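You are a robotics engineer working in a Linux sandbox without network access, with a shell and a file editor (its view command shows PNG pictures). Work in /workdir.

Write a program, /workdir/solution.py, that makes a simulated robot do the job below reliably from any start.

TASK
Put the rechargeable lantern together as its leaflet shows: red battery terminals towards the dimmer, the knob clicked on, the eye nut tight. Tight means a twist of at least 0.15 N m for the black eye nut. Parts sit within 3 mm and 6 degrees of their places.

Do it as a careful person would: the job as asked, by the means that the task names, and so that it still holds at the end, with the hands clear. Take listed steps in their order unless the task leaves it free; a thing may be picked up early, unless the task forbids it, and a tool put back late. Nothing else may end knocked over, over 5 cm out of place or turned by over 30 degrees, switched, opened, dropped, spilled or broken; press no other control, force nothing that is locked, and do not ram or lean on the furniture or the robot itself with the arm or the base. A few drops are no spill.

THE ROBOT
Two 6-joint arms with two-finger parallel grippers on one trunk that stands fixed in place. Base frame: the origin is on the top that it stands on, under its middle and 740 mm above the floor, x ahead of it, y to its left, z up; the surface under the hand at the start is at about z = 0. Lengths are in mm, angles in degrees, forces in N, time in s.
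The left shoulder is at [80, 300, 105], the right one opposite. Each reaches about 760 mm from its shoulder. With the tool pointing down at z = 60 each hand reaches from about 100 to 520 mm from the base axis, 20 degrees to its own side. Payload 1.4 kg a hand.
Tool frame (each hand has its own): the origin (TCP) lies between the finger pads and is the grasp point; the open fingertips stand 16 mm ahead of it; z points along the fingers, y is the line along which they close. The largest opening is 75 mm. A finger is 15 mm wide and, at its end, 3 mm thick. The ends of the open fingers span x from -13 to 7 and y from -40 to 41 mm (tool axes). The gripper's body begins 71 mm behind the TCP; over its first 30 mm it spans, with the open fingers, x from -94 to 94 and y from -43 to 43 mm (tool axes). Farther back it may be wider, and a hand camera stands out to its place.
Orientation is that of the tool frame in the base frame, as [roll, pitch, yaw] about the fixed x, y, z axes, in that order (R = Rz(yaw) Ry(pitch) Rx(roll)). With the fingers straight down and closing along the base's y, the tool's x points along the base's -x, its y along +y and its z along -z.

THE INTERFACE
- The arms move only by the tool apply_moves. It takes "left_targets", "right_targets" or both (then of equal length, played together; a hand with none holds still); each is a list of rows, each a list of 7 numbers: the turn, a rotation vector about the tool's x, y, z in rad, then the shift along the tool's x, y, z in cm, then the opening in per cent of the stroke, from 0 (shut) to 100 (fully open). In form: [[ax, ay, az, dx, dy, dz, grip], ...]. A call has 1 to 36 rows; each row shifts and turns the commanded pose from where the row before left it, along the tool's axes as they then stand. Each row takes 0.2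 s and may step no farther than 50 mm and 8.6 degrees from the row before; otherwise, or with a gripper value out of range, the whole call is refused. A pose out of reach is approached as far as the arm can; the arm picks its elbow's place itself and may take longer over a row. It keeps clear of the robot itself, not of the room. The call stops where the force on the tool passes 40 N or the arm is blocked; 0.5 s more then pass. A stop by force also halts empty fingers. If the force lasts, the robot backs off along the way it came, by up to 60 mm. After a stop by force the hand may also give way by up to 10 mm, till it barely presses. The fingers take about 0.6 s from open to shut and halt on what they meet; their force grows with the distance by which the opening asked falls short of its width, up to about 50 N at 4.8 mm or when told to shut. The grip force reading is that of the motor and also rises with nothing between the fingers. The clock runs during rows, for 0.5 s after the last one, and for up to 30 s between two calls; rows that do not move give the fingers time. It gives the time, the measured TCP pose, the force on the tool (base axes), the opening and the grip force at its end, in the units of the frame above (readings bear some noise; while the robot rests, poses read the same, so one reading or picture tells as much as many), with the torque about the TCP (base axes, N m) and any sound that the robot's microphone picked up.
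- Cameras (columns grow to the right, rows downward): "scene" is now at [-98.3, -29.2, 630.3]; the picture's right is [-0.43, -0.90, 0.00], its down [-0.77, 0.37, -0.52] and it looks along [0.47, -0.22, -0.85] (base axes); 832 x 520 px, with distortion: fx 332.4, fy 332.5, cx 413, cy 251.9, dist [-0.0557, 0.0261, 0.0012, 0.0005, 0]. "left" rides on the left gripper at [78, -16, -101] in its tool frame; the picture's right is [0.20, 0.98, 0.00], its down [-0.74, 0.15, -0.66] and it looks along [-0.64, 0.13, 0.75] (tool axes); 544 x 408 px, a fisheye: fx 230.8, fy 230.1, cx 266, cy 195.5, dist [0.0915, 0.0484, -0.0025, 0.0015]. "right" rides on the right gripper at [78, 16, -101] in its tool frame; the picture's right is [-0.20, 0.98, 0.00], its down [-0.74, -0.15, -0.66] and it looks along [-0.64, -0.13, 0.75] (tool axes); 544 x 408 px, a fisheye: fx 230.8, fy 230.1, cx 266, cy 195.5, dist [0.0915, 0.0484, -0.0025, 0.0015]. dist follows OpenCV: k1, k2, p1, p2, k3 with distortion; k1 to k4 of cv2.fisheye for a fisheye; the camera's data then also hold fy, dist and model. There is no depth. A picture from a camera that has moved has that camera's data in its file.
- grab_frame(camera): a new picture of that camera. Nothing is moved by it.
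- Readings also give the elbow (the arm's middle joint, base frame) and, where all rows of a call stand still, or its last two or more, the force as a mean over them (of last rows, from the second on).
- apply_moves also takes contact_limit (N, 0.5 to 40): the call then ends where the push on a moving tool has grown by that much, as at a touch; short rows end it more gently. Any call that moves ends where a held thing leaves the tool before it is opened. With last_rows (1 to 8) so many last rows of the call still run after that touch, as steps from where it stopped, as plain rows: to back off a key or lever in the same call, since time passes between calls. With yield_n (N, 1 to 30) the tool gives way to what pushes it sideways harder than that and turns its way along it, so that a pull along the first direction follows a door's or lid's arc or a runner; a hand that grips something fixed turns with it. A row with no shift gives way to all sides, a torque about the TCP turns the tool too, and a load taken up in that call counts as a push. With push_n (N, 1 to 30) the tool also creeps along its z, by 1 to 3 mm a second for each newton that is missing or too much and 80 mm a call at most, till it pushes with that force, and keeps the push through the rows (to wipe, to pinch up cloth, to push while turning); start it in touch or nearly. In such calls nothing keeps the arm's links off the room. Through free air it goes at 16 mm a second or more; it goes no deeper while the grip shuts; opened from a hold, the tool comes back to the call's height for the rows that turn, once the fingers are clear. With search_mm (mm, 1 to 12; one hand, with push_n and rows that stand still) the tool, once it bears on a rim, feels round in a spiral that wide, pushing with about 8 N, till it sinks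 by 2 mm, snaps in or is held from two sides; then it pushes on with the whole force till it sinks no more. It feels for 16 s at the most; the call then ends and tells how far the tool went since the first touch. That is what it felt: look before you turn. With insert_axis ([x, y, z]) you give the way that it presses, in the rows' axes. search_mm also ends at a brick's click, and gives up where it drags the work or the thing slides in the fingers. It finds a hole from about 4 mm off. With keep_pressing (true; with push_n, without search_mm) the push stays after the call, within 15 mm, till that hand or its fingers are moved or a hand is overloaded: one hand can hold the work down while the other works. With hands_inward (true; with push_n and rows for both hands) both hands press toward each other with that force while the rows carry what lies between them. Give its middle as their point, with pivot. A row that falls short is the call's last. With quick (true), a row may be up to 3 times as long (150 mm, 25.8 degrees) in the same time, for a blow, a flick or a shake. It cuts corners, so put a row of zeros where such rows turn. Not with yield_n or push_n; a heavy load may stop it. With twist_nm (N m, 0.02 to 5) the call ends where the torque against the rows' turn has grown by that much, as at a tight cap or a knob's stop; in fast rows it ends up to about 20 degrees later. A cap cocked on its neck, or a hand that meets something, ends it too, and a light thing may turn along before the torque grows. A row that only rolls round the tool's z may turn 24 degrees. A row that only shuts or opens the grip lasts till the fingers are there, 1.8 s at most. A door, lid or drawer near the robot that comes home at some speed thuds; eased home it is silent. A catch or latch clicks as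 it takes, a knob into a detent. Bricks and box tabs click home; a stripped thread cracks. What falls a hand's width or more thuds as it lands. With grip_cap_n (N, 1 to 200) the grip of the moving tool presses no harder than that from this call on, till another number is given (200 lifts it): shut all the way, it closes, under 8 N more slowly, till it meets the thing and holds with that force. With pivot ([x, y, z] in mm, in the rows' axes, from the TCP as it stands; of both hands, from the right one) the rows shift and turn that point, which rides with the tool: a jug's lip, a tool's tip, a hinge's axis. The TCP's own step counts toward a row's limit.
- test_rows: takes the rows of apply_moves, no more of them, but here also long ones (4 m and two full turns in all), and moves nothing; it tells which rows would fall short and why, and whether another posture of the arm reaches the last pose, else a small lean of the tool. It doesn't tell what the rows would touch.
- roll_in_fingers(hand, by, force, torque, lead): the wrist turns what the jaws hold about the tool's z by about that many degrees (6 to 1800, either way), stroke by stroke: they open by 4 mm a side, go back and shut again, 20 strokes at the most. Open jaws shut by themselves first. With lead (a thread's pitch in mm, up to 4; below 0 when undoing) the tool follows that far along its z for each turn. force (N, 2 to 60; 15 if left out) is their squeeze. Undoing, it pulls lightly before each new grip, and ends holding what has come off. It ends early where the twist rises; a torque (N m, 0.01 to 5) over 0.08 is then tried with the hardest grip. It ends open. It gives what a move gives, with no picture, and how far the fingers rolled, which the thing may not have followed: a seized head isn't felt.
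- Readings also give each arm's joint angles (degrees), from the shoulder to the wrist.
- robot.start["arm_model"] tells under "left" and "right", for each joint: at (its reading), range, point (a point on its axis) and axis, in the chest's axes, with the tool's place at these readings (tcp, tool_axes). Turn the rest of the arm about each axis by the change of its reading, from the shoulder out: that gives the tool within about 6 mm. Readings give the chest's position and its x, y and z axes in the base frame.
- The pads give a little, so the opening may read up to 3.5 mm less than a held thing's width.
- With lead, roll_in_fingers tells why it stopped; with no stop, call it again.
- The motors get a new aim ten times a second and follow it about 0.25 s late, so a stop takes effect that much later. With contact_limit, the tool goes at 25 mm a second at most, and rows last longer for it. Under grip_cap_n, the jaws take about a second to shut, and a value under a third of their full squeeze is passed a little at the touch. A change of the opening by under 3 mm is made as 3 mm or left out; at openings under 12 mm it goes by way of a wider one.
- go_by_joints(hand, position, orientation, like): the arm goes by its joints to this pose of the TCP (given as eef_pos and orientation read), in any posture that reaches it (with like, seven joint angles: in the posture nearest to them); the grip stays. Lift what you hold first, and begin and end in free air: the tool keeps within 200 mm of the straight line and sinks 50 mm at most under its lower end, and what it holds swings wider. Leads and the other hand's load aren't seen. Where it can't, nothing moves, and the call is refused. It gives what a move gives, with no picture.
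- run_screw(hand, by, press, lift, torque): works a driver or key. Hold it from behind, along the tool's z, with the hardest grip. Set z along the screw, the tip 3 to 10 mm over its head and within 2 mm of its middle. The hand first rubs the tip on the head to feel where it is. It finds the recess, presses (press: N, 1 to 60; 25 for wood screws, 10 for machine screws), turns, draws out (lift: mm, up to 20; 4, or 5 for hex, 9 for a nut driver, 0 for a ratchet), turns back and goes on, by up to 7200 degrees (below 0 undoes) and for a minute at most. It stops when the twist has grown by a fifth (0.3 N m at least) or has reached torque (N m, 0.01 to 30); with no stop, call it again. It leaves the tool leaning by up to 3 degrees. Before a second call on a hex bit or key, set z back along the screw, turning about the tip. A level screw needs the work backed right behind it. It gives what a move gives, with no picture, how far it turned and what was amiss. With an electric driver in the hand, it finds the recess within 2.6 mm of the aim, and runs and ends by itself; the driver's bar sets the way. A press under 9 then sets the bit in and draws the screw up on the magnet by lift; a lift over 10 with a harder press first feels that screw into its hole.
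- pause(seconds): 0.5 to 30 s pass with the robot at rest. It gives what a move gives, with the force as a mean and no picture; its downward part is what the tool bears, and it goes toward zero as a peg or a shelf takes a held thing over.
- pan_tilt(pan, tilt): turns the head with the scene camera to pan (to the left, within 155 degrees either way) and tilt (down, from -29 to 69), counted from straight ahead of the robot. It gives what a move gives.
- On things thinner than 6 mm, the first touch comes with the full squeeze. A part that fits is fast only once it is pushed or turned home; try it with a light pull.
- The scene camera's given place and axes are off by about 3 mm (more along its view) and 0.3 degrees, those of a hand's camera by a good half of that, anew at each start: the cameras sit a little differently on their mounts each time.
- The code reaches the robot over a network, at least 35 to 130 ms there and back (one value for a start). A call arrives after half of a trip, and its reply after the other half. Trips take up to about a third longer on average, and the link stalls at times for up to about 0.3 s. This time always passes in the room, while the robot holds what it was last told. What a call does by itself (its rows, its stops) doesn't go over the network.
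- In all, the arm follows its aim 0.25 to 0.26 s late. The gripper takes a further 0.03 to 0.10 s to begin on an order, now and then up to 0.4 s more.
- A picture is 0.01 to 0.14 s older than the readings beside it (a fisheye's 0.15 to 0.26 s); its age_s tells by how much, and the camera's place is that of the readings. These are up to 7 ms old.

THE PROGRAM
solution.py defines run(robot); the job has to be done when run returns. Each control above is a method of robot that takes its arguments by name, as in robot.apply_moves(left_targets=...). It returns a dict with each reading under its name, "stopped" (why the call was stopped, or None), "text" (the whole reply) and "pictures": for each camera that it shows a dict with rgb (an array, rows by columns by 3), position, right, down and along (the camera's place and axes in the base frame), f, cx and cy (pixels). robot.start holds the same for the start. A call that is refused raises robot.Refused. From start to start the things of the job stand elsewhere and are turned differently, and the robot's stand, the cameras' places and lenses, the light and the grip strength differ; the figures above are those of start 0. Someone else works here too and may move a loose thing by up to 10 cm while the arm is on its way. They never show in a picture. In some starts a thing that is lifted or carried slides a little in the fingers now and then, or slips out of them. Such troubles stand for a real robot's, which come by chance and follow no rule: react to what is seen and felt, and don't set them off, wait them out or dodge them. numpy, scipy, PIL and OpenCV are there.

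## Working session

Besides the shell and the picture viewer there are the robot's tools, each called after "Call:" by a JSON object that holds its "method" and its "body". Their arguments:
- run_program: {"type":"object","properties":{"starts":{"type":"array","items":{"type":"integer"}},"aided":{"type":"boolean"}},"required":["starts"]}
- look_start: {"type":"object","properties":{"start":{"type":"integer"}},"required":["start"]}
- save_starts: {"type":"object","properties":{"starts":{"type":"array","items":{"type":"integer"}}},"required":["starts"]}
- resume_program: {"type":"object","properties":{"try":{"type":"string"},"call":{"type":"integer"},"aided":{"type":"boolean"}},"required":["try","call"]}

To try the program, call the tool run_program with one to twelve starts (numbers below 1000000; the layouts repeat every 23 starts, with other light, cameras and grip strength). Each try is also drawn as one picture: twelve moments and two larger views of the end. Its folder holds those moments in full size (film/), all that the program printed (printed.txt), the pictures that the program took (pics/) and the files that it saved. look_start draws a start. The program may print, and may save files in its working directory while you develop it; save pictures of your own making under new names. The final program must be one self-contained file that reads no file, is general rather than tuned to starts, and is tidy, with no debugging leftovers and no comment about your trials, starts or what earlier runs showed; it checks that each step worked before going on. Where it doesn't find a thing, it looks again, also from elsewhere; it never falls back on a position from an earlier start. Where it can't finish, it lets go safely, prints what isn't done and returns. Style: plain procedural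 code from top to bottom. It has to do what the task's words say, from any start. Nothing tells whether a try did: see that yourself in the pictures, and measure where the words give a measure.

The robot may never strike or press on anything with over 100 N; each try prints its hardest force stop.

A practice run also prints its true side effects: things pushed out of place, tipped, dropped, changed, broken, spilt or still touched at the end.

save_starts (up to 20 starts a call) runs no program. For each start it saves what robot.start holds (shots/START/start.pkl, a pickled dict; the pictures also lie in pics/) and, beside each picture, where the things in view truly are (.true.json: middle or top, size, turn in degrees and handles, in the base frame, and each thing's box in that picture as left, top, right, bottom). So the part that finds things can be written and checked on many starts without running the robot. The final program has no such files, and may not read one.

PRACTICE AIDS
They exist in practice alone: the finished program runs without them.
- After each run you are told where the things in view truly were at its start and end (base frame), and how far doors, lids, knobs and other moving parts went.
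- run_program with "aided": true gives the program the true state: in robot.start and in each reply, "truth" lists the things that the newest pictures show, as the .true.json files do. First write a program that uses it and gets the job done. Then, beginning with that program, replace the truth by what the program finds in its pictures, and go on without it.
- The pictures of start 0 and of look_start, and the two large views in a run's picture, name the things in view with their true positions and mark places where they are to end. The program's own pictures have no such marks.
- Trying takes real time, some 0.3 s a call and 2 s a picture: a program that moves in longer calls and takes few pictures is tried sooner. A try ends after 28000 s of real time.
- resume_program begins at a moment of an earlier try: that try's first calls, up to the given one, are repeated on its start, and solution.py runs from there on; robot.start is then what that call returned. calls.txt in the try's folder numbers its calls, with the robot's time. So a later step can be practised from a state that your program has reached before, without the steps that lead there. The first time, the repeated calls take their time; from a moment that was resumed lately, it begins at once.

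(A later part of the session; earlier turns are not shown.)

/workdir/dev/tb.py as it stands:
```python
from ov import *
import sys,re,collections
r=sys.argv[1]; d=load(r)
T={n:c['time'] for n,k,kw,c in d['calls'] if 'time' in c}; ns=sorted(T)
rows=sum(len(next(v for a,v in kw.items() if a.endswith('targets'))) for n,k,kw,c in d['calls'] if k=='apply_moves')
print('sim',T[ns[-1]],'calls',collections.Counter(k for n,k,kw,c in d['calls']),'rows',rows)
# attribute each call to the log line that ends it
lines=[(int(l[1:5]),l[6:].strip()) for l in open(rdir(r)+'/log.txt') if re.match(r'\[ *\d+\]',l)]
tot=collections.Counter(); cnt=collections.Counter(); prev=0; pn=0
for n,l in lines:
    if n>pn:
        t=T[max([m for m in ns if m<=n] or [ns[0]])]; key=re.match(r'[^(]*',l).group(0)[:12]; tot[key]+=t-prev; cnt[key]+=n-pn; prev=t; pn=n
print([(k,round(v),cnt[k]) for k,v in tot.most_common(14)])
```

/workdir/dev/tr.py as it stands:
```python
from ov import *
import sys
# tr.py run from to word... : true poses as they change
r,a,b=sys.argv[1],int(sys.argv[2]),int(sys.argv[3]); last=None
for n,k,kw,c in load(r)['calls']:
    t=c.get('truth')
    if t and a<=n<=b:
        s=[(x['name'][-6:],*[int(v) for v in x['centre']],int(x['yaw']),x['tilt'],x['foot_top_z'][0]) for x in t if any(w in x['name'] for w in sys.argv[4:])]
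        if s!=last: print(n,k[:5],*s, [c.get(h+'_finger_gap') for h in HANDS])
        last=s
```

```bash
cd /workdir/dev; SKIP='park\(|-> True $|look\(|travel\(.*miss|sight\(.*-> True|set_gap.*force 0|^  File|^ |locate\(|back_off|examine\(|place_part\(|approach_seat\(|seat\(|refine|errors|check_hold|pick\(' W=190 ./lg 20_48 246 700 | head -220
```

```text
[ 246] glide(left,<380.6,-193.3,177.1,91>,4){'free': False} err [ 0.51 -1.55 2.51] [-0.23 -0.45 0.34]
[ 246] sink(left,<380.6,-193.3,61.1,91>,116){'slack': 5} -> True h 118.5
[ 246] feel_in(left,deck,<380.6,-193.3,61.1,91>,113,False)
[ 247] glide(left,<380.6,-193.3,177.1,91>,4){'free': False} err [ 2.15 -0.36 2.09] [-0.3 -0.45 0.23]
[ 248] glide(left,<380.6,-193.3,174.6,91>,4){'free': False} err [ 1.62 -2.93 5.3 ] [-0.35 -1.24 0.71]
[ 248] sink(left,<380.6,-193.3,61.1,91>,107,2.5) -> False h 118.8
[ 250] glide(left,<381.0,-193.3,176.9,91>,4){'free': False} err [ 0.7 -1.84 3.28] [-0.18 -0.26 0.23]
[ 252] glide(left,<380.1,-192.9,177.0,91>,4){'free': False} err [ 1.37 -2.48 3.27] [-0.16 -0.56 0.48]
[ 254] glide(left,<380.6,-194.1,177.1,91>,4){'free': False} err [ 2.18 -2.81 3.13] [-0.29 -0.86 0.55]
[ 256] glide(left,<381.1,-192.6,177.2,91>,4){'free': False} err [ 1.1 -3.2 3.15] [-0.24 -1.16 0.75]
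[ 258] glide(left,<379.6,-193.4,177.3,91>,4){'free': False} err [ 0.11 -0.41 3.13] [-0.11 -0.2 0.08]
[ 260] glide(left,<381.5,-193.9,177.3,91>,4){'free': False} err [ 2.05 -1.62 3.1 ] [-0.28 -0.39 0.27]
[ 262] glide(left,<380.3,-192.1,177.3,91>,4){'free': False} err [ 1.18 -0.87 3.17] [-0.21 -0.2 0.09]
[ 264] glide(left,<380.0,-194.4,177.3,91>,4){'free': False} err [ 2.26 -3.13 3.26] [-0.31 -0.79 0.4 ]
[ 266] glide(left,<381.9,-192.9,177.4,91>,4){'free': False} err [ 1.27 -3.11 3.02] [-0.03 -0.79 0.47]
[ 268] glide(left,<379.3,-192.7,177.4,91>,4){'free': False} err [ 2.42 -2.93 2.96] [-0.23 -1. 0.48]
[ 270] glide(left,<381.2,-194.7,177.4,91>,4){'free': False} err [ 2.22 -1.77 2.96] [-0.17 -0.61 0.3 ]
[ 272] glide(left,<381.1,-191.8,177.3,91>,4){'free': False} err [ 1.82 -2.58 3.11] [-0.23 -0.8 0.48]
[ 274] glide(left,<379.1,-194.1,177.4,91>,4){'free': False} err [-0.32 0.35 4.71] [ 0.2 -0.12 0.1 ]
[ 276] glide(left,<382.2,-193.7,177.4,91>,4){'free': False} err [ 2.92 -3.41 3.03] [-0.13 -0.7 0.49]
[ 278] glide(left,<379.6,-191.8,177.4,91>,4){'free': False} err [ 1.7 -3.7 3.24] [-0.12 -0.81 0.49]
[ 280] glide(left,<380.3,-195.1,177.4,91>,4){'free': False} err [ 2.07 -2.54 3.17] [-0.2 -0.62 0.42]
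[ 282] glide(left,<382.0,-192.1,177.4,91>,4){'free': False} err [ 2.11 -2.18 2.97] [-0.32 -0.51 0.49]
[ 284] glide(left,<378.7,-193.2,177.4,91>,4){'free': False} err [ 1.71 -2.41 3.27] [-0.1 -0.62 0.43]
[ 286] glide(left,<381.9,-194.7,177.4,91>,4){'free': False} err [ 1.77 -4.26 3.13] [-0.12 -0.72 0.5 ]
[ 288] glide(left,<380.5,-191.3,177.4,91>,4){'free': False} err [ 2.48 -3.62 3.08] [-0.46 -1.11 0.63]
[ 290] glide(left,<379.2,-194.8,177.4,91>,4){'free': False} err [ 2.02 -2.69 3.11] [-0.34 -1.13 0.57]
[ 292] glide(left,<382.7,-193.1,177.4,91>,4){'free': False} err [ 0.93 -2.75 2.86] [ 0. -0.63 0.45]
[ 294] glide(left,<378.8,-192.0,177.4,91>,4){'free': False} err [-0.7 -1.15 2.4 ] [ 0.15 -0.16 0.02]
[ 296] glide(left,<381.0,-195.5,177.4,91>,4){'free': False} err [ 2.53 -2.08 3.12] [-0.08 -0.84 0.4 ]
[ 298] glide(left,<381.7,-191.4,177.4,91>,4){'free': False} err [ 0.74 -2.42 3.22] [-0.22 -0.83 0.52]
[ 300] glide(left,<378.4,-193.9,177.4,91>,4){'free': False} err [ 0.6 -0.16 2.68] [-0.09 -0.35 0.15]
[ 302] glide(left,<382.7,-194.3,177.4,91>,4){'free': False} err [-1.38 1.6 -5.58] [ 0.4 1.1 -0.7]
[ 303] glide(left,<382.7,-194.3,169.3,91>,4){'free': False} err [-1.8 1.62 -5. ] [ 0.4 1.1 -0.7]
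[ 304] glide(left,<382.7,-194.3,168.1,91>,4){'free': False} err [-1.19 2.22 -5.45] [ 0.37 1. -0.63]
[ 304] sink(left,<382.7,-194.3,61.1,91>,107,2.5) -> True h 101.6
[ 304] -> <382.7,-194.3,61.1,91> 
[ 305] glide(left,<382.7,-194.3,154.6,91>,4){'free': False} err [-3.18 0.45 -7.01] [ 0.56 1.1 -0.58]
[ 306] glide(left,<382.7,-194.3,146.6,91>,4){'free': False} err [-1.87 1.47 -3.98] [ 0.33 0.91 -0.5 ]
[ 307] glide(left,<382.7,-194.3,138.6,91>,4){'free': False} err [-1.87 1.47 0.71] [ 0.43 0.91 -0.5 ]
[ 308] glide(left,<382.7,-194.3,130.6,91>,4){'free': False} err [-1.61 1.6 -5.56] [ 0.21 0.69 -0.73]
[ 309] glide(left,<382.7,-194.3,122.6,91>,4){'free': False} err [-2.03 1.11 -1.35] [ 0.25 0.7 -0.55]
[ 310] glide(left,<382.7,-194.3,114.6,91>,4){'free': False} err [-1.76 1.33 -3.02] [ 0.2 0.51 -0.42]
[ 311] glide(left,<382.7,-194.3,106.6,91>,4){'free': False} err [-1.75 1.32 -2.94] [ 0.31 0.71 -0.43]
[ 312] glide(left,<382.7,-194.3,98.6,91>,4){'free': False} err [-1.25 1.42 -5.07] [ 0.47 0.8 -0.61]
[ 313] glide(left,<382.7,-194.3,90.6,91>,4){'free': False} err [-2.08 0.94 -1.44] [ 0.41 0.71 -0.43]
[ 314] glide(left,<382.7,-194.3,82.6,91>,4){'free': False} err [-1.39 1.04 -3.61] [ 0.31 0.61 -0.42]
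[ 315] glide(left,<382.7,-194.3,77.1,91>,4){'free': False} err [-1.31 1.06 2.07] [ 0.26 0.32 -0.28]
[ 315] sink(left,<382.7,-194.3,61.1,91>,16){'slack': 5} -> True h 18.1
[ 315] feel_in(left,deck,<382.7,-194.3,61.1,91>,13,True)
[ 316] glide(left,<382.7,-194.3,76.6,91>,4){'free': False} err [-1.51 0.96 1.58] [ 0.46 0.32 -0.28]
[ 317] glide(left,<382.7,-194.3,74.1,91>,4){'free': False} err [-3.26 -0.1 3.89] [ 0.79 -0.1 -0.38]
[ 317] sink(left,<382.7,-194.3,61.1,91>,7,2.5) -> False h 17.0
[ 319] glide(left,<382.7,-194.3,75.0,91>,4){'free': False} err [-2.93 0.1 3.2 ] [ 0.39 -0.08 -0.37]
[ 321] glide(left,<382.6,-194.3,75.1,92>,4){'free': False} err [-3.39 -0.39 2.92] [ 1.04 -0.13 -0.51]
[ 323] glide(left,<382.8,-194.4,75.0,90>,4){'free': False} err [-2.17 0.46 3.21] [ 0.42 0.14 -0.48]
[ 325] glide(left,<382.5,-194.3,75.1,92>,4){'free': False} err [-2.32 0.1 2.88] [ 0.83 -0.14 -0.46]
[ 327] glide(left,<382.9,-194.4,75.0,89>,4){'free': False} err [-1.74 0.53 3.18] [ 0.21 0.24 -0.77]
[ 329] glide(left,<382.4,-194.3,75.1,93>,4){'free': False} err [-1.32 0.27 3.47] [ 1.06 0.13 -0.55]
[ 331] glide(left,<383.0,-194.4,75.2,89>,4){'free': False} err [-0.89 0.58 2.95] [ 0.22 0.58 -0.48]
[ 333] glide(left,<382.3,-194.3,75.2,94>,4){'free': False} err [-0.86 0.76 -3. ] [ 0.5 0.43 -0.34]
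[ 334] glide(left,<382.3,-194.3,69.7,94>,4){'free': False} err [-3.23 -0.69 0.24] [ 0.56 0.13 -0.21]
[ 335] glide(left,<382.3,-194.3,68.1,94>,4){'free': False} err [-0.79 0.48 -0.12] [ 0.43 0.14 -0.15]
[ 335] sink(left,<382.3,-194.3,61.1,94>,7,2.5) -> True h 6.9
[ 335] -> <382.3,-194.3,61.1,94> 
[ 336] glide(left,<382.3,-194.3,59.9,94>,4){'free': False} err [-2.35 -1.08 6.13] [ 0.63 -0.26 -0.13]
[ 336] sink(left,<382.3,-194.3,61.1,94>,-2.5) -> False h 5.0
[ 336] -> 0.0 
[ 336] release(left,deck,base,<0.0,0.0,24.0,0>,139.5)
[ 341] sight(left,reflector) -> False m0.23 <406.0,-323.6,0.1,-0>
[ 341] TRUTH [('tern base', [382.0, -196.0, 79.0], -139.0, 0, [0.0, 159.0]), ('tern deck', [382.0, -197.0, 42.0], -131.0, 0, [24.0, 59.0])]
[ 343] plan_part(knob,10)
[ 343] -> (right,(0,11,15),None) tilt -5
[ 350] settle(right,<127.5,50.4,45.1,150>,1.5) err [-0.1 0.05 -1.46] [-0.02 -0.29 -0.07]
[ 355] settle(right,<127.6,50.3,20.1,150>,0.7) err [ 0.51 -0.82 -0.9 ] [ 0.14 -0.08 -0.28]
[ 357] set_gap(right,0){'grip_cap_n': 35} gap 16.1 force 31.6
[ 363] -> 280.0 
[ 366] settle(right,<355.6,-172.7,79.4,-69>,1.5,[2, 0, 19]) err [ 0.5 0.22 -0.04] [ 0.01 -0.19 0.1 ]
[ 367] settle(right,<355.5,-172.8,78.4,-69>,0.8,[2, 0, 19]) err [0.43 0.21 0.38] [-0.01 -0.15 0.13]
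[ 368] glide(right,<355.5,-172.8,78.4,-69>,4){'free': False} err [ 0.24 -0.17 -1.5 ] [-0.02 0.12 -0.09]
[ 368] sink(right,<355.5,-172.8,66.4,-69>,12){'slack': 5} -> True h 10.5
[ 368] feel_in(right,knob,<355.5,-172.8,66.4,-69>,9,False)
[ 369] glide(right,<355.5,-172.8,74.4,-69>,4){'free': False} err [2.08 1.26 0.89] [ 0.64 -0.12 0.41]
[ 370] glide(right,<355.5,-172.8,71.9,-69>,4){'free': False} err [3.09 2.04 2.98] [ 0.81 -0.01 0.11]
[ 370] sink(right,<355.5,-172.8,66.4,-69>,3,2.5) -> False h 8.5
[ 372] glide(right,<355.6,-173.2,71.9,-69>,4){'free': False} err [-0.83 -0.6 -1.37] [-0.06 0.02 0.52]
[ 373] glide(right,<355.6,-173.2,69.4,-69>,4){'free': False} err [ 0.25 0.18 -2.8 ] [-0.29 0.1 0.12]
[ 373] sink(right,<355.6,-173.2,66.4,-69>,3,2.5) -> True h 0.2
[ 373] -> <355.6,-173.2,66.4,-69> 
[ 374] glide(right,<355.6,-173.2,63.9,-69>,4){'free': False} err [-0.24 0.28 2.3 ] [ 0.53 -0.34 0.02]
[ 374] sink(right,<355.6,-173.2,66.4,-69>,-2.5) -> True h -0.2
[ 374] -> 280.0 
[ 374] press_till_click(right,21)
[ 379] !! heard: snap
[ 380] release(right,knob,base,<0.0,-38.0,48.0,-80>,28)
[ 385] TRUTH [('tern base', [382.0, -196.0, 79.0], -138.0, 0, [0.0, 159.0]), ('mmer knob', [356.0, -169.0, 56.0], -6.0, 0, [48.0, 63.0])]
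[ 387] plan_part(reflector,10)
[ 387] -> (right,(0,16,7),None) tilt 20
[ 392] settle(right,<404.2,-328.8,41.7,70>,1.5) err [ 0.54 -0.34 0.8 ] [0.34 0.1 0.02]
[ 397] settle(right,<404.3,-328.7,16.7,70>,0.7) err [ 0.63 -0.29 0.11] [-0.18 -0.12 -0.6 ]
[ 399] set_gap(right,0){'grip_cap_n': 35} gap 43.1 force 31.3
[ 401] TROUBLE in approach_seat the reflector cannot be seated as it is held
[ 401] TROUBLE in seat the reflector cannot be seated as it is held
[ 401] TROUBLE in place_part the reflector cannot be seated as it is held
[ 401] PRINT Trying again: the reflector cannot be seated as it is held.
[ 401] recover()
[ 403] put_down(right,reflector,<400.0,-340.0,0.0,0>)
[ 407] settle(right,<397.5,-346.1,20.4,71>,1.5) err [-0.25 -0.28 -0.38] [-0.09 -0.09 0.01]
[ 408] glide(right,<397.5,-346.1,12.4,71>,4){'free': False} err [0.65 1.2 3.63] [0.05 0.22 0.1 ]
[ 408] sink(right,<397.5,-346.1,14.4,71>,-2) -> False h 1.6
[ 408] release(right,reflector,None,<400.0,-340.0,0.0,0>,55)
[ 416] plan_part(reflector,10)
[ 416] -> (right,(0,16,7),None) tilt 20
[ 420] settle(right,<399.3,-344.2,41.7,70>,1.5) err [-0.47 -0.09 -1.42] [0.07 0.1 0.08]
[ 425] settle(right,<399.0,-344.1,16.7,70>,0.7) err [ 0.37 -0.5 0.08] [-0.18 0.05 0.07]
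[ 427] set_gap(right,0){'grip_cap_n': 35} gap 43.1 force 32.6
[ 429] TROUBLE in approach_seat the reflector cannot be seated as it is held
[ 429] TROUBLE in seat the reflector cannot be seated as it is held
[ 429] TROUBLE in place_part the reflector cannot be seated as it is held
[ 429] PRINT Trying again: the reflector cannot be seated as it is held.
[ 429] recover()
[ 431] put_down(right,reflector,<400.0,-340.0,0.0,0>)
[ 435] settle(right,<397.6,-345.7,20.3,70>,1.5) err [0.55 0.7 1.12] [0.08 0.02 0.29]
[ 436] glide(right,<397.6,-345.7,13.4,70>,4){'free': False} err [-0.58 0.41 2.53] [-0.04 0.62 0.19]
[ 436] sink(right,<397.6,-345.7,14.3,70>,-2) -> False h 1.7
[ 436] release(right,reflector,None,<400.0,-340.0,0.0,0>,55)
[ 444] plan_part(reflector,10)
[ 444] -> (right,(0,16,7),None) tilt 20
[ 450] settle(right,<398.5,-345.1,41.7,70>,1.5) err [-0.63 -0.08 -0.55] [0.08 0.21 0.17]
[ 455] settle(right,<398.5,-344.8,16.7,70>,0.7) err [-0.15 0.95 -0.17] [ 0.09 -0.08 -0.06]
[ 457] set_gap(right,0){'grip_cap_n': 35} gap 43.1 force 31.5
[ 459] TROUBLE in approach_seat the reflector cannot be seated as it is held
[ 459] TROUBLE in seat the reflector cannot be seated as it is held
[ 459] TROUBLE in place_part the reflector cannot be seated as it is held
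[ 459] PRINT Trying again: the reflector cannot be seated as it is held.
[ 459] recover()
[ 461] put_down(right,reflector,<400.0,-340.0,0.0,0>)
[ 467] settle(right,<397.7,-345.2,20.6,70>,1.5) err [-1.28 0.78 -1.06] [0.16 0.09 0.05]
[ 468] glide(right,<397.7,-345.2,12.6,70>,4){'free': False} err [-0.04 -0.22 3.09] [-0.16 -0.04 -0.14]
[ 468] sink(right,<397.7,-345.2,14.6,70>,-2) -> False h 1.1
[ 468] release(right,reflector,None,<400.0,-340.0,0.0,0>,55)
[ 476] plan_part(reflector,10)
[ 476] -> (right,(0,16,7),None) tilt 20
[ 480] settle(right,<398.4,-344.3,41.7,70>,1.5) err [ 0.51 -0. 0.49] [ 0.17 -0.16 -0.17]
[ 482] settle(right,<398.1,-344.2,16.7,70>,0.7) err [-0.18 -0.47 -0.07] [-0. -0.09 0.32]
[ 484] set_gap(right,0){'grip_cap_n': 35} gap 43.1 force 31.5
[ 486] TROUBLE in approach_seat the reflector cannot be seated as it is held
[ 486] TROUBLE in seat the reflector cannot be seated as it is held
[ 486] TROUBLE in place_part the reflector cannot be seated as it is held
[ 486] PRINT Trying again: the reflector cannot be seated as it is held.
[ 486] recover()
[ 488] put_down(right,reflector,<400.0,-340.0,0.0,0>)
[ 494] settle(right,<397.6,-345.5,20.4,70>,1.5) err [-1.57 0.79 0.18] [0.13 0.02 0.12]
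[ 495] glide(right,<397.6,-345.5,12.6,70>,4){'free': False} err [-0.34 -0.44 3.43] [-0.39 -0.03 -0.36]
[ 495] sink(right,<397.6,-345.5,14.4,70>,-2) -> False h 1.6
[ 495] release(right,reflector,None,<400.0,-340.0,0.0,0>,55)
[ 503] plan_part(reflector,10)
[ 503] -> (right,(0,16,7),None) tilt 20
[ 507] settle(right,<398.6,-346.3,41.7,70>,1.5) err [-0.17 0.24 -0.93] [-0.16 0.11 -0.29]
[ 512] settle(right,<398.4,-346.1,16.7,70>,0.7) err [0.14 0.71 0.38] [-0.09 0.08 -0.08]
[ 514] set_gap(right,0){'grip_cap_n': 35} gap 43.1 force 31.9
[ 519] -> 150.0 
[ 522] settle(right,<379.4,-208.3,77.0,81>,1.5,[1, 0, 16]) err [ 0.75 0.38 -0.41] [-0.15 0.03 -0.15]
[ 527] settle(right,<379.3,-208.4,75.7,81>,0.8,[1, 0, 16]) err [-0.89 0.87 -0.42] [0.26 0.03 0.14]
[ 527] sink(right,<379.3,-208.4,61.7,81>,14){'slack': 5} -> True h 13.6
[ 527] feel_in(right,reflector,<379.3,-208.4,61.7,81>,11,False)
[ 528] glide(right,<379.3,-208.4,72.8,81>,4){'free': False} err [ 1.39 -0.55 1.33] [-0.31 0.09 0.04]
[ 529] glide(right,<379.3,-208.4,70.3,81>,4){'free': False} err [1.1 0.14 3.33] [-0.24 0.1 -0.15]
[ 529] sink(right,<379.3,-208.4,61.7,81>,5,2.5) -> False h 11.9
[ 531] glide(right,<378.9,-208.2,70.6,81>,4){'free': False} err [1.5 0.69 3.39] [-0.21 0.1 -0.25]
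[ 533] glide(right,<379.5,-209.0,70.8,81>,4){'free': False} err [0.25 0.55 3.09] [-0.4 0.39 -0.34]
[ 535] glide(right,<379.7,-207.7,70.9,81>,4){'free': False} err [0.52 1.71 3.1 ] [-0.2 0.39 -0.06]
[ 537] glide(right,<378.5,-208.8,71.0,81>,4){'free': False} err [1.48 0.37 2.65] [-0.26 0.2 0.12]
[ 539] glide(right,<380.3,-208.8,70.9,81>,4){'free': False} err [2.92 0.93 4.85] [-0.54 0.38 -0.26]
[ 541] glide(right,<378.8,-207.4,71.0,81>,4){'free': False} err [3.16 0.01 4.9 ] [-0.54 0.38 0.02]
[ 543] glide(right,<379.0,-209.6,71.0,81>,4){'free': False} err [1.5 1.06 2.81] [-0.22 0.41 -0.07]
[ 545] glide(right,<380.4,-207.8,71.0,81>,4){'free': False} err [2.21 0.01 4.98] [-0.61 0.27 -0.08]
[ 547] glide(right,<378.0,-208.2,71.0,81>,4){'free': False} err [0.42 0.18 0.5 ] [-0.17 0.2 -0.17]
[ 548] glide(right,<378.0,-208.2,69.0,81>,4){'free': False} err [ 1.11 -0.22 1.77] [-0.41 0.19 -0.08]
[ 549] glide(right,<378.0,-208.2,66.7,81>,4){'free': False} err [1.51 0.56 2.17] [-0.37 0.19 -0.17]
[ 549] sink(right,<378.0,-208.2,61.7,81>,5,2.5) -> True h 7.2
[ 549] -> <378.0,-208.2,61.7,81> 
[ 550] glide(right,<378.0,-208.2,65.7,81>,4){'free': False} err [ 1.5 -1.02 1.3 ] [-0.25 0.2 0.02]
[ 550] sink(right,<378.0,-208.2,61.7,81>,4.0) -> True h 5.3
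[ 550] -> 150.0 
[ 550] release(right,reflector,base,<0.0,0.0,47.0,150>,116.5)
[ 555] TRUTH [('tern base', [382.0, -196.0, 79.0], -138.0, 0, [0.0, 159.0]), ('ctor ring', [382.0, -197.0, 54.0], 39.0, 0, [47.0, 60.0])]
[ 557] plan_part(column,10)
[ 557] -> (right,(0,8,7),None) tilt -20
[ 562] settle(right,<390.1,-488.4,84.6,70>,1.5) err [-0.24 0.95 -0.67] [ 0.1 -0.08 -0.13]
[ 567] settle(right,<390.1,-488.3,59.6,70>,0.7) err [-0.76 -0.22 -0.44] [ 0.15 -0.03 0.08]
[ 569] set_gap(right,0){'grip_cap_n': 35} gap 23.2 force 31.4
[ 574] -> 250.0 
[ 578] settle(right,<379.1,-202.9,221.0,-179>,1.5,[18, -1, 56]) err [-0.64 -0.22 -1.67] [ 0.05 0.35 -0.02]
[ 583] settle(right,<379.6,-203.0,219.9,-179>,0.8,[18, -1, 56]) err [-0.71 0.01 -0.46] [ 0.02 0.2 -0.06]
[ 583] sink(right,<379.6,-203.0,117.4,-179>,102.5){'slack': 5} -> True h 102.0
[ 583] feel_in(right,column,<379.6,-203.0,117.4,-179>,99.5,False)
[ 584] glide(right,<379.6,-203.0,217.0,-179>,4){'free': False} err [-0.1 0.01 0.39] [ 0.02 0.1 -0.07]
[ 585] glide(right,<379.6,-203.0,214.5,-179>,4){'free': False} err [ 0. -0.08 0.38] [-0.08 0.09 -0.07]
[ 586] glide(right,<379.6,-203.0,212.0,-179>,4){'free': False} err [-0.08 0.72 -0.72] [-0.01 0.1 -0.17]
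[ 587] glide(right,<379.6,-203.0,210.9,-179>,4){'free': False} err [-0.5 -0.06 -0.99] [ 0.02 0.1 -0.08]
[ 587] sink(right,<379.6,-203.0,117.4,-179>,93.5,2.5) -> True h 92.5
[ 587] -> <379.6,-203.0,117.4,-179> 
[ 588] glide(right,<379.6,-203.0,201.9,-179>,4){'free': False} err [-0.38 0.16 -0.81] [ 0.02 0.1 -0.09]
[ 589] glide(right,<379.6,-203.0,193.9,-179>,4){'free': False} err [-0.29 -0.22 0.27] [ 0.02 0.09 -0.09]
[ 590] glide(right,<379.6,-203.0,185.9,-179>,4){'free': False} err [-0.37 0.59 0.07] [-0.02 0.2 -0.19]
[ 591] glide(right,<379.6,-203.0,177.9,-179>,4){'free': False} err [-0.77 0.31 1.36] [ 0.02 0.09 -0.11]
[ 592] glide(right,<379.6,-203.0,169.9,-179>,4){'free': False} err [-0.77 0.53 -0.08] [-0.07 -0.11 -0.13]
[ 593] glide(right,<379.6,-203.0,161.9,-179>,4){'free': False} err [-0.98 -0.04 -0.3 ] [-0.13 -0.22 -0.04]
[ 594] glide(right,<379.6,-203.0,153.9,-179>,4){'free': False} err [-0.99 0.06 -0.78] [-0.04 -0.02 -0.04]
[ 595] glide(right,<379.6,-203.0,145.9,-179>,4){'free': False} err [-1.1 -0.23 0.63] [ 0.11 0.2 -0.13]
[ 596] glide(right,<379.6,-203.0,137.9,-179>,4){'free': False} err [-1. -0.12 -0.79] [ 0.02 0.09 -0.14]
[ 597] glide(right,<379.6,-203.0,129.9,-179>,4){'free': False} err [-1.33 -0.7 -1.29] [ 0.04 0.19 -0.04]
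[ 598] glide(right,<379.6,-203.0,121.9,-179>,4){'free': False} err [-1.22 0.19 0.01] [ 0.01 0.19 -0.14]
[ 599] glide(right,<379.6,-203.0,114.9,-179>,4){'free': False} err [-1.04 -0.69 3.51] [-0.05 0.08 -0.05]
[ 599] sink(right,<379.6,-203.0,117.4,-179>,-2.5) -> False h 1.0
[ 599] -> 250.0 
[ 599] release(right,column,base,<0.0,0.0,59.0,-110>,104.5)
[ 604] TRUTH [('tern base', [382.0, -196.0, 79.0], -138.0, 0, [0.0, 159.0]), ('mp column', [382.0, -196.0, 91.0], 98.0, 0, [59.0, 123.0])]
[ 606] plan_part(globe,10)
```

```bash
cd /workdir; for n in 28 101 164 206 341 385 555 604 645 694 998; do sed -n ${n}p runs/020_start48/calls.txt; done; cd dev; python3 tb.py 20_48 2>&1 | tail -20; python3 tr.py 20_48 336 1000 deck base | head -20;  SKIP='park\(|-> True $|look\(|travel\(.*miss|sight\(.*-> True|^  File|^ |locate\(|back_off|examine\(|place_part\(|approach_seat\(|seat\(|errors|pick\(' W=190 ./lg 20_48 606 800 | head -150
```

```text
28 79.2 s grab_frame
101 202.1 s grab_frame
164 304.4 s grab_frame
206 374.0 s grab_frame
341 577.6 s grab_frame
385 660.1 s grab_frame
555 896.8 s grab_frame
604 968.2 s grab_frame
645 1031.4 s grab_frame
694 1099.1 s grab_frame
998 1595.9 s grab_frame
sim 1605.1 calls Counter({'apply_moves': 831, 'grab_frame': 163, 'pan_tilt': 6}) rows 4897
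[('travel', 433, 93), ('settle', 282, 206), ('glide', 233, 191), ('set_gap', 226, 134), ('turn_nut', 201, 140), ('refine', 106, 62), ('check_hold', 45, 49), ('examine', 33, 10), ('back_off', 9, 5), ('-> ', 6, 6), ('-> 290.0', 6, 1), ('survey', 5, 6), ('place_part', 5, 5), ('put_down', 5, 5)]
336 apply ('n base', 382, -196, 79, -139, 0, 0.0) ('n deck', 382, -197, 42, -131, 1, 24.0) [36.0, 26.7]
338 apply ('n base', 382, -196, 79, -139, 0, 0.0) ('n deck', 382, -197, 42, -131, 0, 24.0) [36.0, 32.9]
368 apply ('n base', 382, -196, 79, -139, 0, 0.0) ('n deck', 382, -196, 42, -131, 0, 24.0) [16.1, 32.9]
369 apply ('n base', 382, -196, 79, -139, 0, 0.0) ('n deck', 382, -196, 42, -134, 0, 24.0) [16.1, 32.9]
370 apply ('n base', 382, -196, 79, -138, 0, 0.0) ('n deck', 382, -196, 42, -135, 0, 24.0) [16.1, 32.9]
373 apply ('n base', 382, -196, 79, -138, 0, 0.0) ('n deck', 382, -196, 42, -136, 0, 24.0) [16.1, 32.9]
377 apply ('n base', 382, -196, 79, -138, 0, 0.0) ('n deck', 382, -196, 41, -136, 0, 24.0) [16.1, 32.9]
380 apply ('n base', 382, -196, 79, -138, 0, 0.0) ('n deck', 382, -197, 42, -136, 0, 24.0) [16.1, 32.9]
535 apply ('n base', 382, -196, 79, -138, 0, 0.0) ('n deck', 382, -196, 42, -136, 0, 24.0) [43.1, 64.8]
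538 apply ('n base', 382, -196, 79, -138, 0, 0.0) ('n deck', 382, -197, 42, -136, 0, 24.0) [43.1, 64.8]
539 apply ('n base', 382, -196, 79, -138, 0, 0.0) ('n deck', 382, -196, 42, -136, 0, 24.0) [43.1, 64.8]
545 apply ('n base', 382, -196, 79, -139, 0, 0.0) ('n deck', 382, -196, 42, -136, 0, 24.0) [43.1, 64.8]
547 apply ('n base', 382, -196, 79, -139, 0, 0.0) ('n deck', 382, -197, 42, -136, 0, 24.0) [43.1, 64.8]
552 apply ('n base', 382, -196, 79, -138, 0, 0.0) ('n deck', 381, -197, 42, -136, 0, 24.0) [49.9, 64.8]
585 apply ('n base', 382, -196, 79, -139, 0, 0.0) ('n deck', 381, -197, 42, -136, 0, 24.0) [22.9, 64.8]
599 apply ('n base', 382, -196, 79, -138, 0, 0.0) ('n deck', 382, -197, 42, -136, 0, 24.0) [22.9, 64.8]
639 apply ('n base', 382, -196, 79, -138, 0, 0.0) ('n deck', 381, -197, 42, -136, 0, 24.0) [49.0, 64.8]
640 apply ('n base', 382, -196, 79, -138, 0, 0.0) ('n deck', 381, -196, 42, -137, 0, 24.0) [49.0, 64.8]
723 apply ('n base', 382, -197, 79, -139, 0, 0.0) ('n deck', 381, -196, 42, -137, 0, 24.0) [26.4, 64.8]
731 apply ('n base', 382, -197, 79, -139, 0, 0.0) ('n deck', 382, -196, 42, -137, 0, 24.0) [26.4, 64.8]
[ 606] plan_part(globe,10)
[ 606] -> (right,(0,5,17),None) tilt -35
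[ 607] set_gap(right,63) gap 62.9 force 0.0
[ 609] -> False 
[ 609] -> False 
[ 611] plan_part(globe,10)
[ 611] -> (right,(0,5,19),None) tilt -35
[ 612] set_gap(right,63) gap 62.9 force 0.0
[ 616] settle(right,<613.6,-181.4,106.4,-176>,1.5) err [ 0.01 -0.39 0.61] [-0.04 -0.16 0.04]
[ 619] settle(right,<613.6,-180.9,81.3,-178>,0.7) err [-0.17 -0.22 -0.19] [ 0.04 -0.22 0.09]
[ 620] refine(right,globe,6) -> True q0.78 s3 <618.0,-180.5,-0.0,-8>
[ 621] set_gap(right,0){'grip_cap_n': 35} gap 49.0 force 31.5
[ 623] check_hold(right,globe) -> True q0.69 s5 d[-1.42 -0.11 -0.62 0.46 0.68 0.27] held [46.39 0.11 69.48] mid [ 617.03 -181.67 93.47] yaw -8 tilt 0.8 TRUE [617.0, -174.0, 94.0] 81.0 0
[ 625] check_hold(right,globe) -> True q0.71 s5 d[-0.28 0.13 0.64 -0.13 -0.53 0.01] held [46.22 0.28 68.81] mid [ 380.09 -150.6 206.01] yaw -39 tilt 0.6 TRUE [380.0, -145.0, 206.0] 50.0 1
[ 627] -> 100.0 
[ 629] settle(right,<377.9,-200.7,143.9,151>,1.5,[46, 0, 69]) err [-0.21 0.24 0.14] [-0.01 -0.11 0.19]
[ 630] refine(right,globe) -> True q0.71 s1 d[-0.21 0.05 0.17 0.06 -0.04 -0. ] [46.27 1.22 68.95]
[ 630] refine(right,base) -> True q0.93 s1 <379.7,-201.9,0.0,-139>
[ 634] settle(right,<378.3,-200.7,142.7,151>,0.8,[46, 0, 69]) err [0.17 0.67 0.36] [ 0.01 0.05 -0.08]
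[ 635] glide(right,<378.3,-200.7,142.7,151>,4){'free': False} err [ 0.84 -0.72 0.45] [0.02 0.05 0.09]
[ 635] sink(right,<378.3,-200.7,129.7,151>,13){'slack': 5} -> True h 13.4
[ 635] feel_in(right,globe,<378.3,-200.7,129.7,151>,10,False)
[ 636] glide(right,<378.3,-200.7,140.7,151>,4){'free': False} err [ 0.43 -0.71 1.81] [0.12 0.06 0.09]
[ 637] glide(right,<378.3,-200.7,138.2,151>,4){'free': False} err [-0.87 -0.31 1.04] [ 0.14 0.17 -0.15]
[ 638] glide(right,<378.3,-200.7,135.7,151>,4){'free': False} err [ 0.14 -0.02 2.11] [-0.03 -0.05 -0. ]
[ 639] glide(right,<378.3,-200.7,133.7,151>,4){'free': False} err [0.13 0.47 0.19] [ 0.14 0.07 -0.16]
[ 639] sink(right,<378.3,-200.7,129.7,151>,4,2.5) -> True h 4.2
[ 639] -> <378.3,-200.7,129.7,151> 
[ 640] glide(right,<378.3,-200.7,127.2,151>,4){'free': False} err [ 0.5 -0.11 1.87] [ 0.04 -0.06 0.24]
[ 640] sink(right,<378.3,-200.7,129.7,151>,-2.5) -> True h -0.6
[ 640] -> 100.0 
[ 640] release(right,globe,base,<0.0,0.0,47.0,100>,116.5)
[ 642] set_gap(right,55.5) gap 56.1 force 0.0
[ 645] refine(right,globe,5) -> True q0.63 s2 [-0.49 -0.2 46.9 ] tilt [ 0.22 -0.23]
[ 645] TRUTH [('tern base', [382.0, -196.0, 79.0], -138.0, 0, [0.0, 159.0]), ('ear globe', [381.0, -196.0, 89.0], 50.0, 0, [47.0, 131.0])]
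[ 647] plan_part(hood,10)
[ 647] -> (right,(0,2,17),None) tilt -50
[ 648] set_gap(right,41) gap 41.2 force 0.1
[ 654] settle(right,<710.8,-343.6,58.6,170>,1.5) err [-0.16 0.36 -1.55] [-0.15 0.22 -0.07]
[ 659] settle(right,<710.7,-343.6,33.6,170>,0.7) err [ 0.39 -2.22 5.12] [ 0.27 -0.29 0.16]
[ 660] refine(right,hood,6) -> True q0.56 s7 <716.9,-344.7,0.0,0>
[ 661] set_gap(right,0){'grip_cap_n': 35} gap 27.0 force 31.8
[ 663] check_hold(right,hood) -> True q0.73 s1 d[-0.13 0.07 0.57 -0.2 -0.14 0.01] held [25.84 0.03 28.33] mid [ 717.01 -343.95 72.84] yaw -0 tilt 0.3 TRUE [720.0, -333.0, 73.0] 81.0 0
[ 665] check_hold(right,hood) -> True q0.71 s0 d[-0.01 0.02 0.05 -0.06 -0.02 -0.04] held [25.81 0.05 28.28] mid [ 378.99 -148.55 173.04] yaw -18 tilt 0.7 TRUE [379.0, -144.0, 172.0] 64.0 1
[ 667] -> 120.0 
[ 670] settle(right,<375.6,-199.1,199.5,151>,1.5,[26, 0, 28]) err [-1.08 -1.05 0.18] [-0.05 -0.03 0.23]
[ 671] refine(right,hood) -> True q0.68 s1 d[-0.13 -0.01 0. -0.08 0.04 0.06] [25.91 0.94 28.46]
[ 671] refine(right,base) -> True q0.70 s1 <379.8,-201.4,0.0,-138>
[ 675] settle(right,<375.7,-199.3,198.5,151>,0.8,[26, 0, 28]) err [ 0.07 -0.67 0.32] [ 0.27 -0.27 0.28]
[ 676] glide(right,<375.7,-199.3,198.5,151>,4){'free': False} err [0.51 0.13 1.69] [-0.21 -0.09 0.18]
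[ 676] sink(right,<375.7,-199.3,163.5,151>,35){'slack': 5} -> True h 36.7
[ 676] feel_in(right,hood,<375.7,-199.3,163.5,151>,32,False)
[ 677] glide(right,<375.7,-199.3,197.6,151>,4){'free': False} err [ 1.22 2.09 -0.18] [-0.18 0.13 0.08]
[ 678] glide(right,<375.7,-199.3,195.1,151>,4){'free': False} err [1.19 0.3 0.44] [-0.01 0.07 -0.12]
[ 679] glide(right,<375.7,-199.3,192.6,151>,4){'free': False} err [ 0.8 -0.09 1.31] [-0.29 -0.09 0.12]
[ 680] glide(right,<375.7,-199.3,190.1,151>,4){'free': False} err [ 0.58 -0.21 -2.25] [-0.04 -0.06 -0. ]
[ 681] glide(right,<375.7,-199.3,189.5,151>,4){'free': False} err [ 0.8 1.17 -0.15] [-0.04 -0.06 -0. ]
[ 681] sink(right,<375.7,-199.3,163.5,151>,26,2.5) -> True h 25.9
[ 681] -> <375.7,-199.3,163.5,151> 
[ 682] glide(right,<375.7,-199.3,181.3,151>,4){'free': False} err [ 0.47 -0.62 0.91] [-0.05 -0.06 0. ]
[ 683] glide(right,<375.7,-199.3,173.3,151>,4){'free': False} err [-0.64 -0.44 0.72] [-0.21 -0.1 0.19]
[ 684] glide(right,<375.7,-199.3,171.5,151>,4){'free': False} err [-0.04 0.14 0.09] [-0.13 0.04 -0.04]
[ 684] sink(right,<375.7,-199.3,163.5,151>,8){'slack': 5} -> True h 8.1
[ 684] feel_in(right,hood,<375.7,-199.3,163.5,151>,5,False)
[ 685] glide(right,<375.7,-199.3,169.0,151>,4){'free': False} err [ 0.23 -0.56 0.6 ] [0.02 0.04 0.09]
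[ 686] glide(right,<375.7,-199.3,166.5,151>,4){'free': False} err [-0.07 -0.17 0.52] [0.05 0.04 0.02]
[ 687] glide(right,<375.7,-199.3,164.0,151>,4){'free': False} err [ 0.25 -0.08 0.1 ] [-0.15 -0.07 0.01]
[ 688] glide(right,<375.7,-199.3,162.5,151>,4){'free': False} err [1.26 0.11 1.28] [-0.19 -0.19 0.12]
[ 688] sink(right,<375.7,-199.3,163.5,151>,-1,2.5) -> True h 0.3
[ 688] -> <375.7,-199.3,163.5,151> 
[ 689] glide(right,<375.7,-199.3,161.0,151>,4){'free': False} err [ 1.35 -0.19 2.78] [-0.11 -0.19 0.19]
[ 689] sink(right,<375.7,-199.3,163.5,151>,-2.5) -> False h 0.3
[ 689] -> 120.0 
[ 689] release(right,hood,base,<0.0,0.0,125.5,120>,38.0)
[ 691] set_gap(right,33.5) gap 34.1 force 0.0
[ 694] refine(right,hood,5) -> True q0.93 s1 [ -0.43 0.16 125.57] tilt [ 0.03 -0.04]
[ 694] TRUTH [('tern base', [382.0, -196.0, 79.0], -138.0, 0, [0.0, 159.0]), ('tern hood', [382.0, -196.0, 139.0], 63.0, 0, [125.0, 152.0])]
[ 696] plan_part(nut,10)
[ 696] -> (right,(0,6,10),None) tilt -30
[ 697] set_gap(right,41) gap 40.9 force 0.2
[ 701] settle(right,<309.6,-363.8,45.1,100>,1.5) err [ 0.3 -0.14 0.26] [-0.16 -0.31 -0.04]
[ 706] settle(right,<309.7,-363.8,20.1,100>,0.7) err [ 1.76 -0.43 1.21] [-0.35 -0.09 -0.08]
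[ 707] refine(right,nut,6) -> True q0.92 s5 <310.2,-367.1,0.0,-0>
[ 708] set_gap(right,0){'grip_cap_n': 35} gap 26.4 force 32.3
[ 710] check_hold(right,nut) -> True q0.85 s1 d[ 0.01 -0.59 0.46 0.08 0.2 -0.03] held [ 8.6 -0.09 20.01] mid [ 313.52 -366.51 70.03] yaw 0 tilt 0.5 TRUE [317.0, -362.0, 70.0] 28.0 0
[ 713] check_hold(right,nut) -> True q0.72 s0 d[ 0. -0.04 0.11 -0.1 0.09 -0.02] held [ 8.51 -0.09 19.94] mid [ 375.88 -201.31 180.15] yaw 152 tilt 1.0 TRUE [376.0, -195.0, 180.0] 180.0 1
[ 714] -> 290.0 
[ 717] settle(right,<380.2,-204.5,184.0,-108>,1.5,[9, 0, 20]) err [ 0.85 -0.08 0.48] [ 0.15 0.01 -0.17]
[ 718] refine(right,nut) -> True q0.70 s0 d[ 0.03 -0.11 -0.12 0.04 0.09 -0.05] [ 8.49 0.84 20.42]
[ 718] refine(right,base) -> True q0.82 s5 <380.5,-201.9,0.0,-138>
[ 722] settle(right,<380.3,-204.6,183.2,-108>,0.8,[9, 0, 20]) err [-0.16 -0.84 -1.53] [0.09 0.3 0.29]
[ 722] start_nut(right,<380.3,-204.6,174.2,-108>)
[ 723] glide(right,<380.3,-204.6,179.1,-108>,4){'free': False} err [ 0.04 0.07 -0.19] [-0.18 -0.02 0.11]
[ 724] glide(right,<380.3,-204.6,177.2,-108>,4){'free': False} err [-0.06 -0.12 1.68] [-0.07 -0.11 0.11]
[ 724] sink(right,<380.3,-204.6,174.2,-108>,3,2.5) -> True h 4.7
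[ 725] -> 290.0 
[ 725] tighten(right)
[ 733] turn_nut(right,<-0.5,2.8,21.6,100>,..) -> (0.1,0.1,0.1,0.1,0.1,0.1) [0.12 0.13 0.06 0.09 0.09 0.08 0.08 0.1 ] z 177.5 [([382.0, -197.0, 173.0], 61.0, 0)]
[ 735] set_gap(right,38) gap 38.4 force 0.0
[ 737] refine(right,base) -> True q0.82 s1 <380.9,-202.1,0.0,-139>
[ 740] settle(right,<380.6,-204.9,182.3,-108>,0.8) err [ 0.48 -0.5 0.33] [ 0.14 -0.02 0.08]
[ 741] set_gap(right,0){'grip_cap_n': 35} gap 26.7 force 31.0
[ 749] turn_nut(right,<-0.5,2.8,21.6,100>,..) -> (0.1,0.1,0.1,0.1,0.1,0.0) [0.06 0.06 0.06 0.1 0.09 0.01 0.09 0.08] z 180.9 [([382.0, -197.0, 172.0], -58.0, 0)]
[ 751] set_gap(right,38) gap 37.8 force 0.1
[ 753] refine(right,base) -> True q0.84 s1 <381.2,-202.4,0.0,-138>
[ 757] settle(right,<380.9,-205.2,182.0,-108>,0.8) err [-0.52 0.39 -0.17] [-0.22 -0. -0.07]
[ 758] set_gap(right,0){'grip_cap_n': 35} gap 27.0 force 31.6
[ 766] turn_nut(right,<-0.5,2.8,21.6,100>,..) -> (0.1,0.1,0.1,0.1,0.1,0.1) [0.07 0.08 0.08 0.1 0.07 0.07 0.09 0.1 ] z 179.8 [([382.0, -197.0, 172.0], -176.0, 0)]
[ 768] set_gap(right,38) gap 38.1 force 0.0
[ 770] refine(right,base) -> True q0.82 s0 <381.4,-202.8,0.0,-139>
[ 772] settle(right,<381.1,-205.6,181.7,-108>,0.8) err [ 0.41 -0.62 0.01] [ 0.16 0.03 -0.08]
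[ 773] set_gap(right,0){'grip_cap_n': 35} gap 26.7 force 32.4
[ 781] turn_nut(right,<-0.5,2.8,21.6,100>,..) -> (0.1,0.1,0.1,0.1,0.1,0.1) [0.11 0.09 0.08 0.07 0.07 0.07 0.11 0.06] z 178.8 [([382.0, -197.0, 172.0], 64.0, 0)]
[ 783] set_gap(right,38) gap 37.5 force 0.1
[ 785] refine(right,base) -> True q0.85 s0 <381.3,-203.1,0.0,-139>
[ 785] settle(right,<381.0,-205.9,181.3,-108>,0.8) err [ 0.41 0.61 -0.1 ] [ 0.14 -0.03 0.12]
[ 786] set_gap(right,0){'grip_cap_n': 35} gap 26.7 force 32.2
[ 794] turn_nut(right,<-0.5,2.8,21.6,100>,..) -> (0.1,0.1,0.1,0.1,0.1,0.1) [0.08 0.11 0.12 0.07 0.09 0.08 0.08 0.06] z 179.5 [([382.0, -198.0, 171.0], -56.0, 0)]
[ 796] set_gap(right,38) gap 37.8 force 0.1
[ 798] refine(right,base) -> True q0.83 s1 <381.1,-203.6,0.0,-139>
[ 800] settle(right,<380.9,-206.4,181.0,-108>,0.8) err [0.02 0.05 0.49] [ 0.01 -0.11 -0.33]
```

```bash
cd /workdir/dev; python3 mv.py 20_48 20_50 20_56 20_65; for s in 47 50 56 65 66; do echo "== $s"; cat ../runs/020_start$s/printed.txt | cut -c1-200 | uniq -c | head -20; done; cat util.py
```

```text
== 20_48
605 clear globe [ 572. -146.   42.] (call 603 ) -> [ 618. -173.   42.] 81.0 0 near 330 141
== 20_50
351 blue battery [366.  28.  24.] (call 350 ) -> [356.  31.  35.] 113.0 18 near 154 127
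351 blue battery [388. -18.  22.] (call 350 ) -> [376. -16.  45.] 113.0 19 near 155 126
353 blue battery [356.  31.  35.] (call 351 ) -> [324.  17.  22.] 117.0 1 near 127 146
353 blue battery [376. -16.  45.] (call 351 ) -> [347. -30.  21.] 117.0 0 near 126 131
353 dimmer switch [369.  33. 133.] (call 351 ) -> [347. -47.  54.] 18.0 22 near 51 96
353 lantern deck [332.  19. 138.] (call 351 ) -> [338.  -7.  54.] 15.0 8 near 21 106
353 reflector ring [330.  19. 150.] (call 351 ) -> [337.  -5.  66.] -124.0 8 near 10 96
353 yellow dimmer knob [364.  35. 157.] (call 351 ) -> [345. -38.  76.] -29.0 22 near 41 75
548 lamp column [336.  -5. 187.] (call 547 ) -> [338.  -5. 105.] 149.0 1 near 33 114
573 lantern base [338.  -5.  79.] (call 571 ) -> [334. -15.  79.] 113.0 0 near 96 143
573 blue battery [324.  17.  22.] (call 571 ) -> [321.   8.  21.] 113.0 0 near 156 203
573 blue battery [347. -30.  21.] (call 571 ) -> [342. -40.  21.] 113.0 0 near 156 203
573 dimmer switch [347. -47.  54.] (call 571 ) -> [343. -55.  53.] 23.0 18 near 127 174
573 lantern deck [338.  -7.  54.] (call 571 ) -> [334. -16.  53.] 12.0 8 near 121 169
573 reflector ring [337.  -5.  65.] (call 571 ) -> [333. -15.  65.] -92.0 8 near 110 157
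573 yellow dimmer knob [345. -38.  77.] (call 571 ) -> [341. -48.  77.] -26.0 18 near 103 149
598 lamp column [331. -16. 170.] (call 597 ) -> [333. -14. 104.] 120.0 0 near 17 82
622 lantern base [334. -15.  79.] (call 620 ) -> [333. -53.  79.] 75.0 0 near 98 150
622 blue battery [321.   8.  21.] (call 620 ) -> [338. -28.  21.] 74.0 0 near 159 205
622 blue battery [342. -40.  21.] (call 620 ) -> [324. -78.  21.] 75.0 0 near 158 213
622 dimmer switch [343. -55.  53.] (call 620 ) -> [317. -90.  53.] -16.0 18 near 130 187
622 lantern deck [334. -16.  53.] (call 620 ) -> [333. -54.  53.] -25.0 8 near 124 176
622 reflector ring [333. -15.  65.] (call 620 ) -> [334. -53.  65.] -131.0 8 near 112 164
622 yellow dimmer knob [341. -48.  77.] (call 620 ) -> [320. -83.  76.] -64.0 18 near 105 163
== 20_56
== 20_65
== 47
      1 placed 9 cpu 182 real 4197
== 50
      1 placed 6 cpu 69 real 1337
== 56
      1 placed 1 cpu 41 real 508
== 65
      1 placed 5 cpu 46 real 1187
== 66
      1 placed 4 cpu 742 real 3494
import lan as L, pickle, json, glob, numpy as np, cv2, time
from lan import *
from mont import montage,label,crop
np.set_printoptions(precision=2,suppress=True,linewidth=170)
TRUE={'lantern base':'base','blue battery':'battery','dimmer switch':'dimmer','lantern deck':'deck','reflector ring':'reflector','lamp column':'column','clear globe':'globe','lantern hood':'hood','black eye nut':'nut','yellow dimmer knob':'knob','lantern leaflet':'leaflet'}
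def read_tool(r,h):
    T=shift(*r[h+'_eef_pos']);T[:3,:3]=Rotation.from_euler('xyz',r[h+'_orientation'],degrees=True).as_matrix();return T
def fake_init(r):
    table_shades.clear();things.clear();covariance[:]=0;room.clear()
    for h in HANDS:
        arms[h]=dict(joints=arm_joints(h,read_tool(r,h)),gap=r[h+'_finger_gap'],errors=np.zeros(18),barred=[]);doubt(h,ARM_SPREAD)
        if 'pictures' in r: arms[h]['mount']=inv(read_tool(r,h))@camera_pose(r['pictures'][h])
def layout(s):
    d={}
    for f in glob.glob(f'/workdir/shots/{s%23}/pics/*.true.json'):
        for t in json.load(open(f))['things']:
            if t['name'] in TRUE: d[t['name'],tuple(t['centre'])]=t
    return [(TRUE[t['name']],shift(*t['centre'][:2])@turn(Z,t['yaw'])) for t in d.values()]
def draw(im,view,shape,pose,col=(255,255,0)):
    uv=pixels(view,moved(inv(view['pose'])@pose,shape[0].reshape(-1,3)))
    cv2.polylines(im,[cv2.convexHull(np.int32(uv.clip(-2000,2000)))],True,col,1)
```

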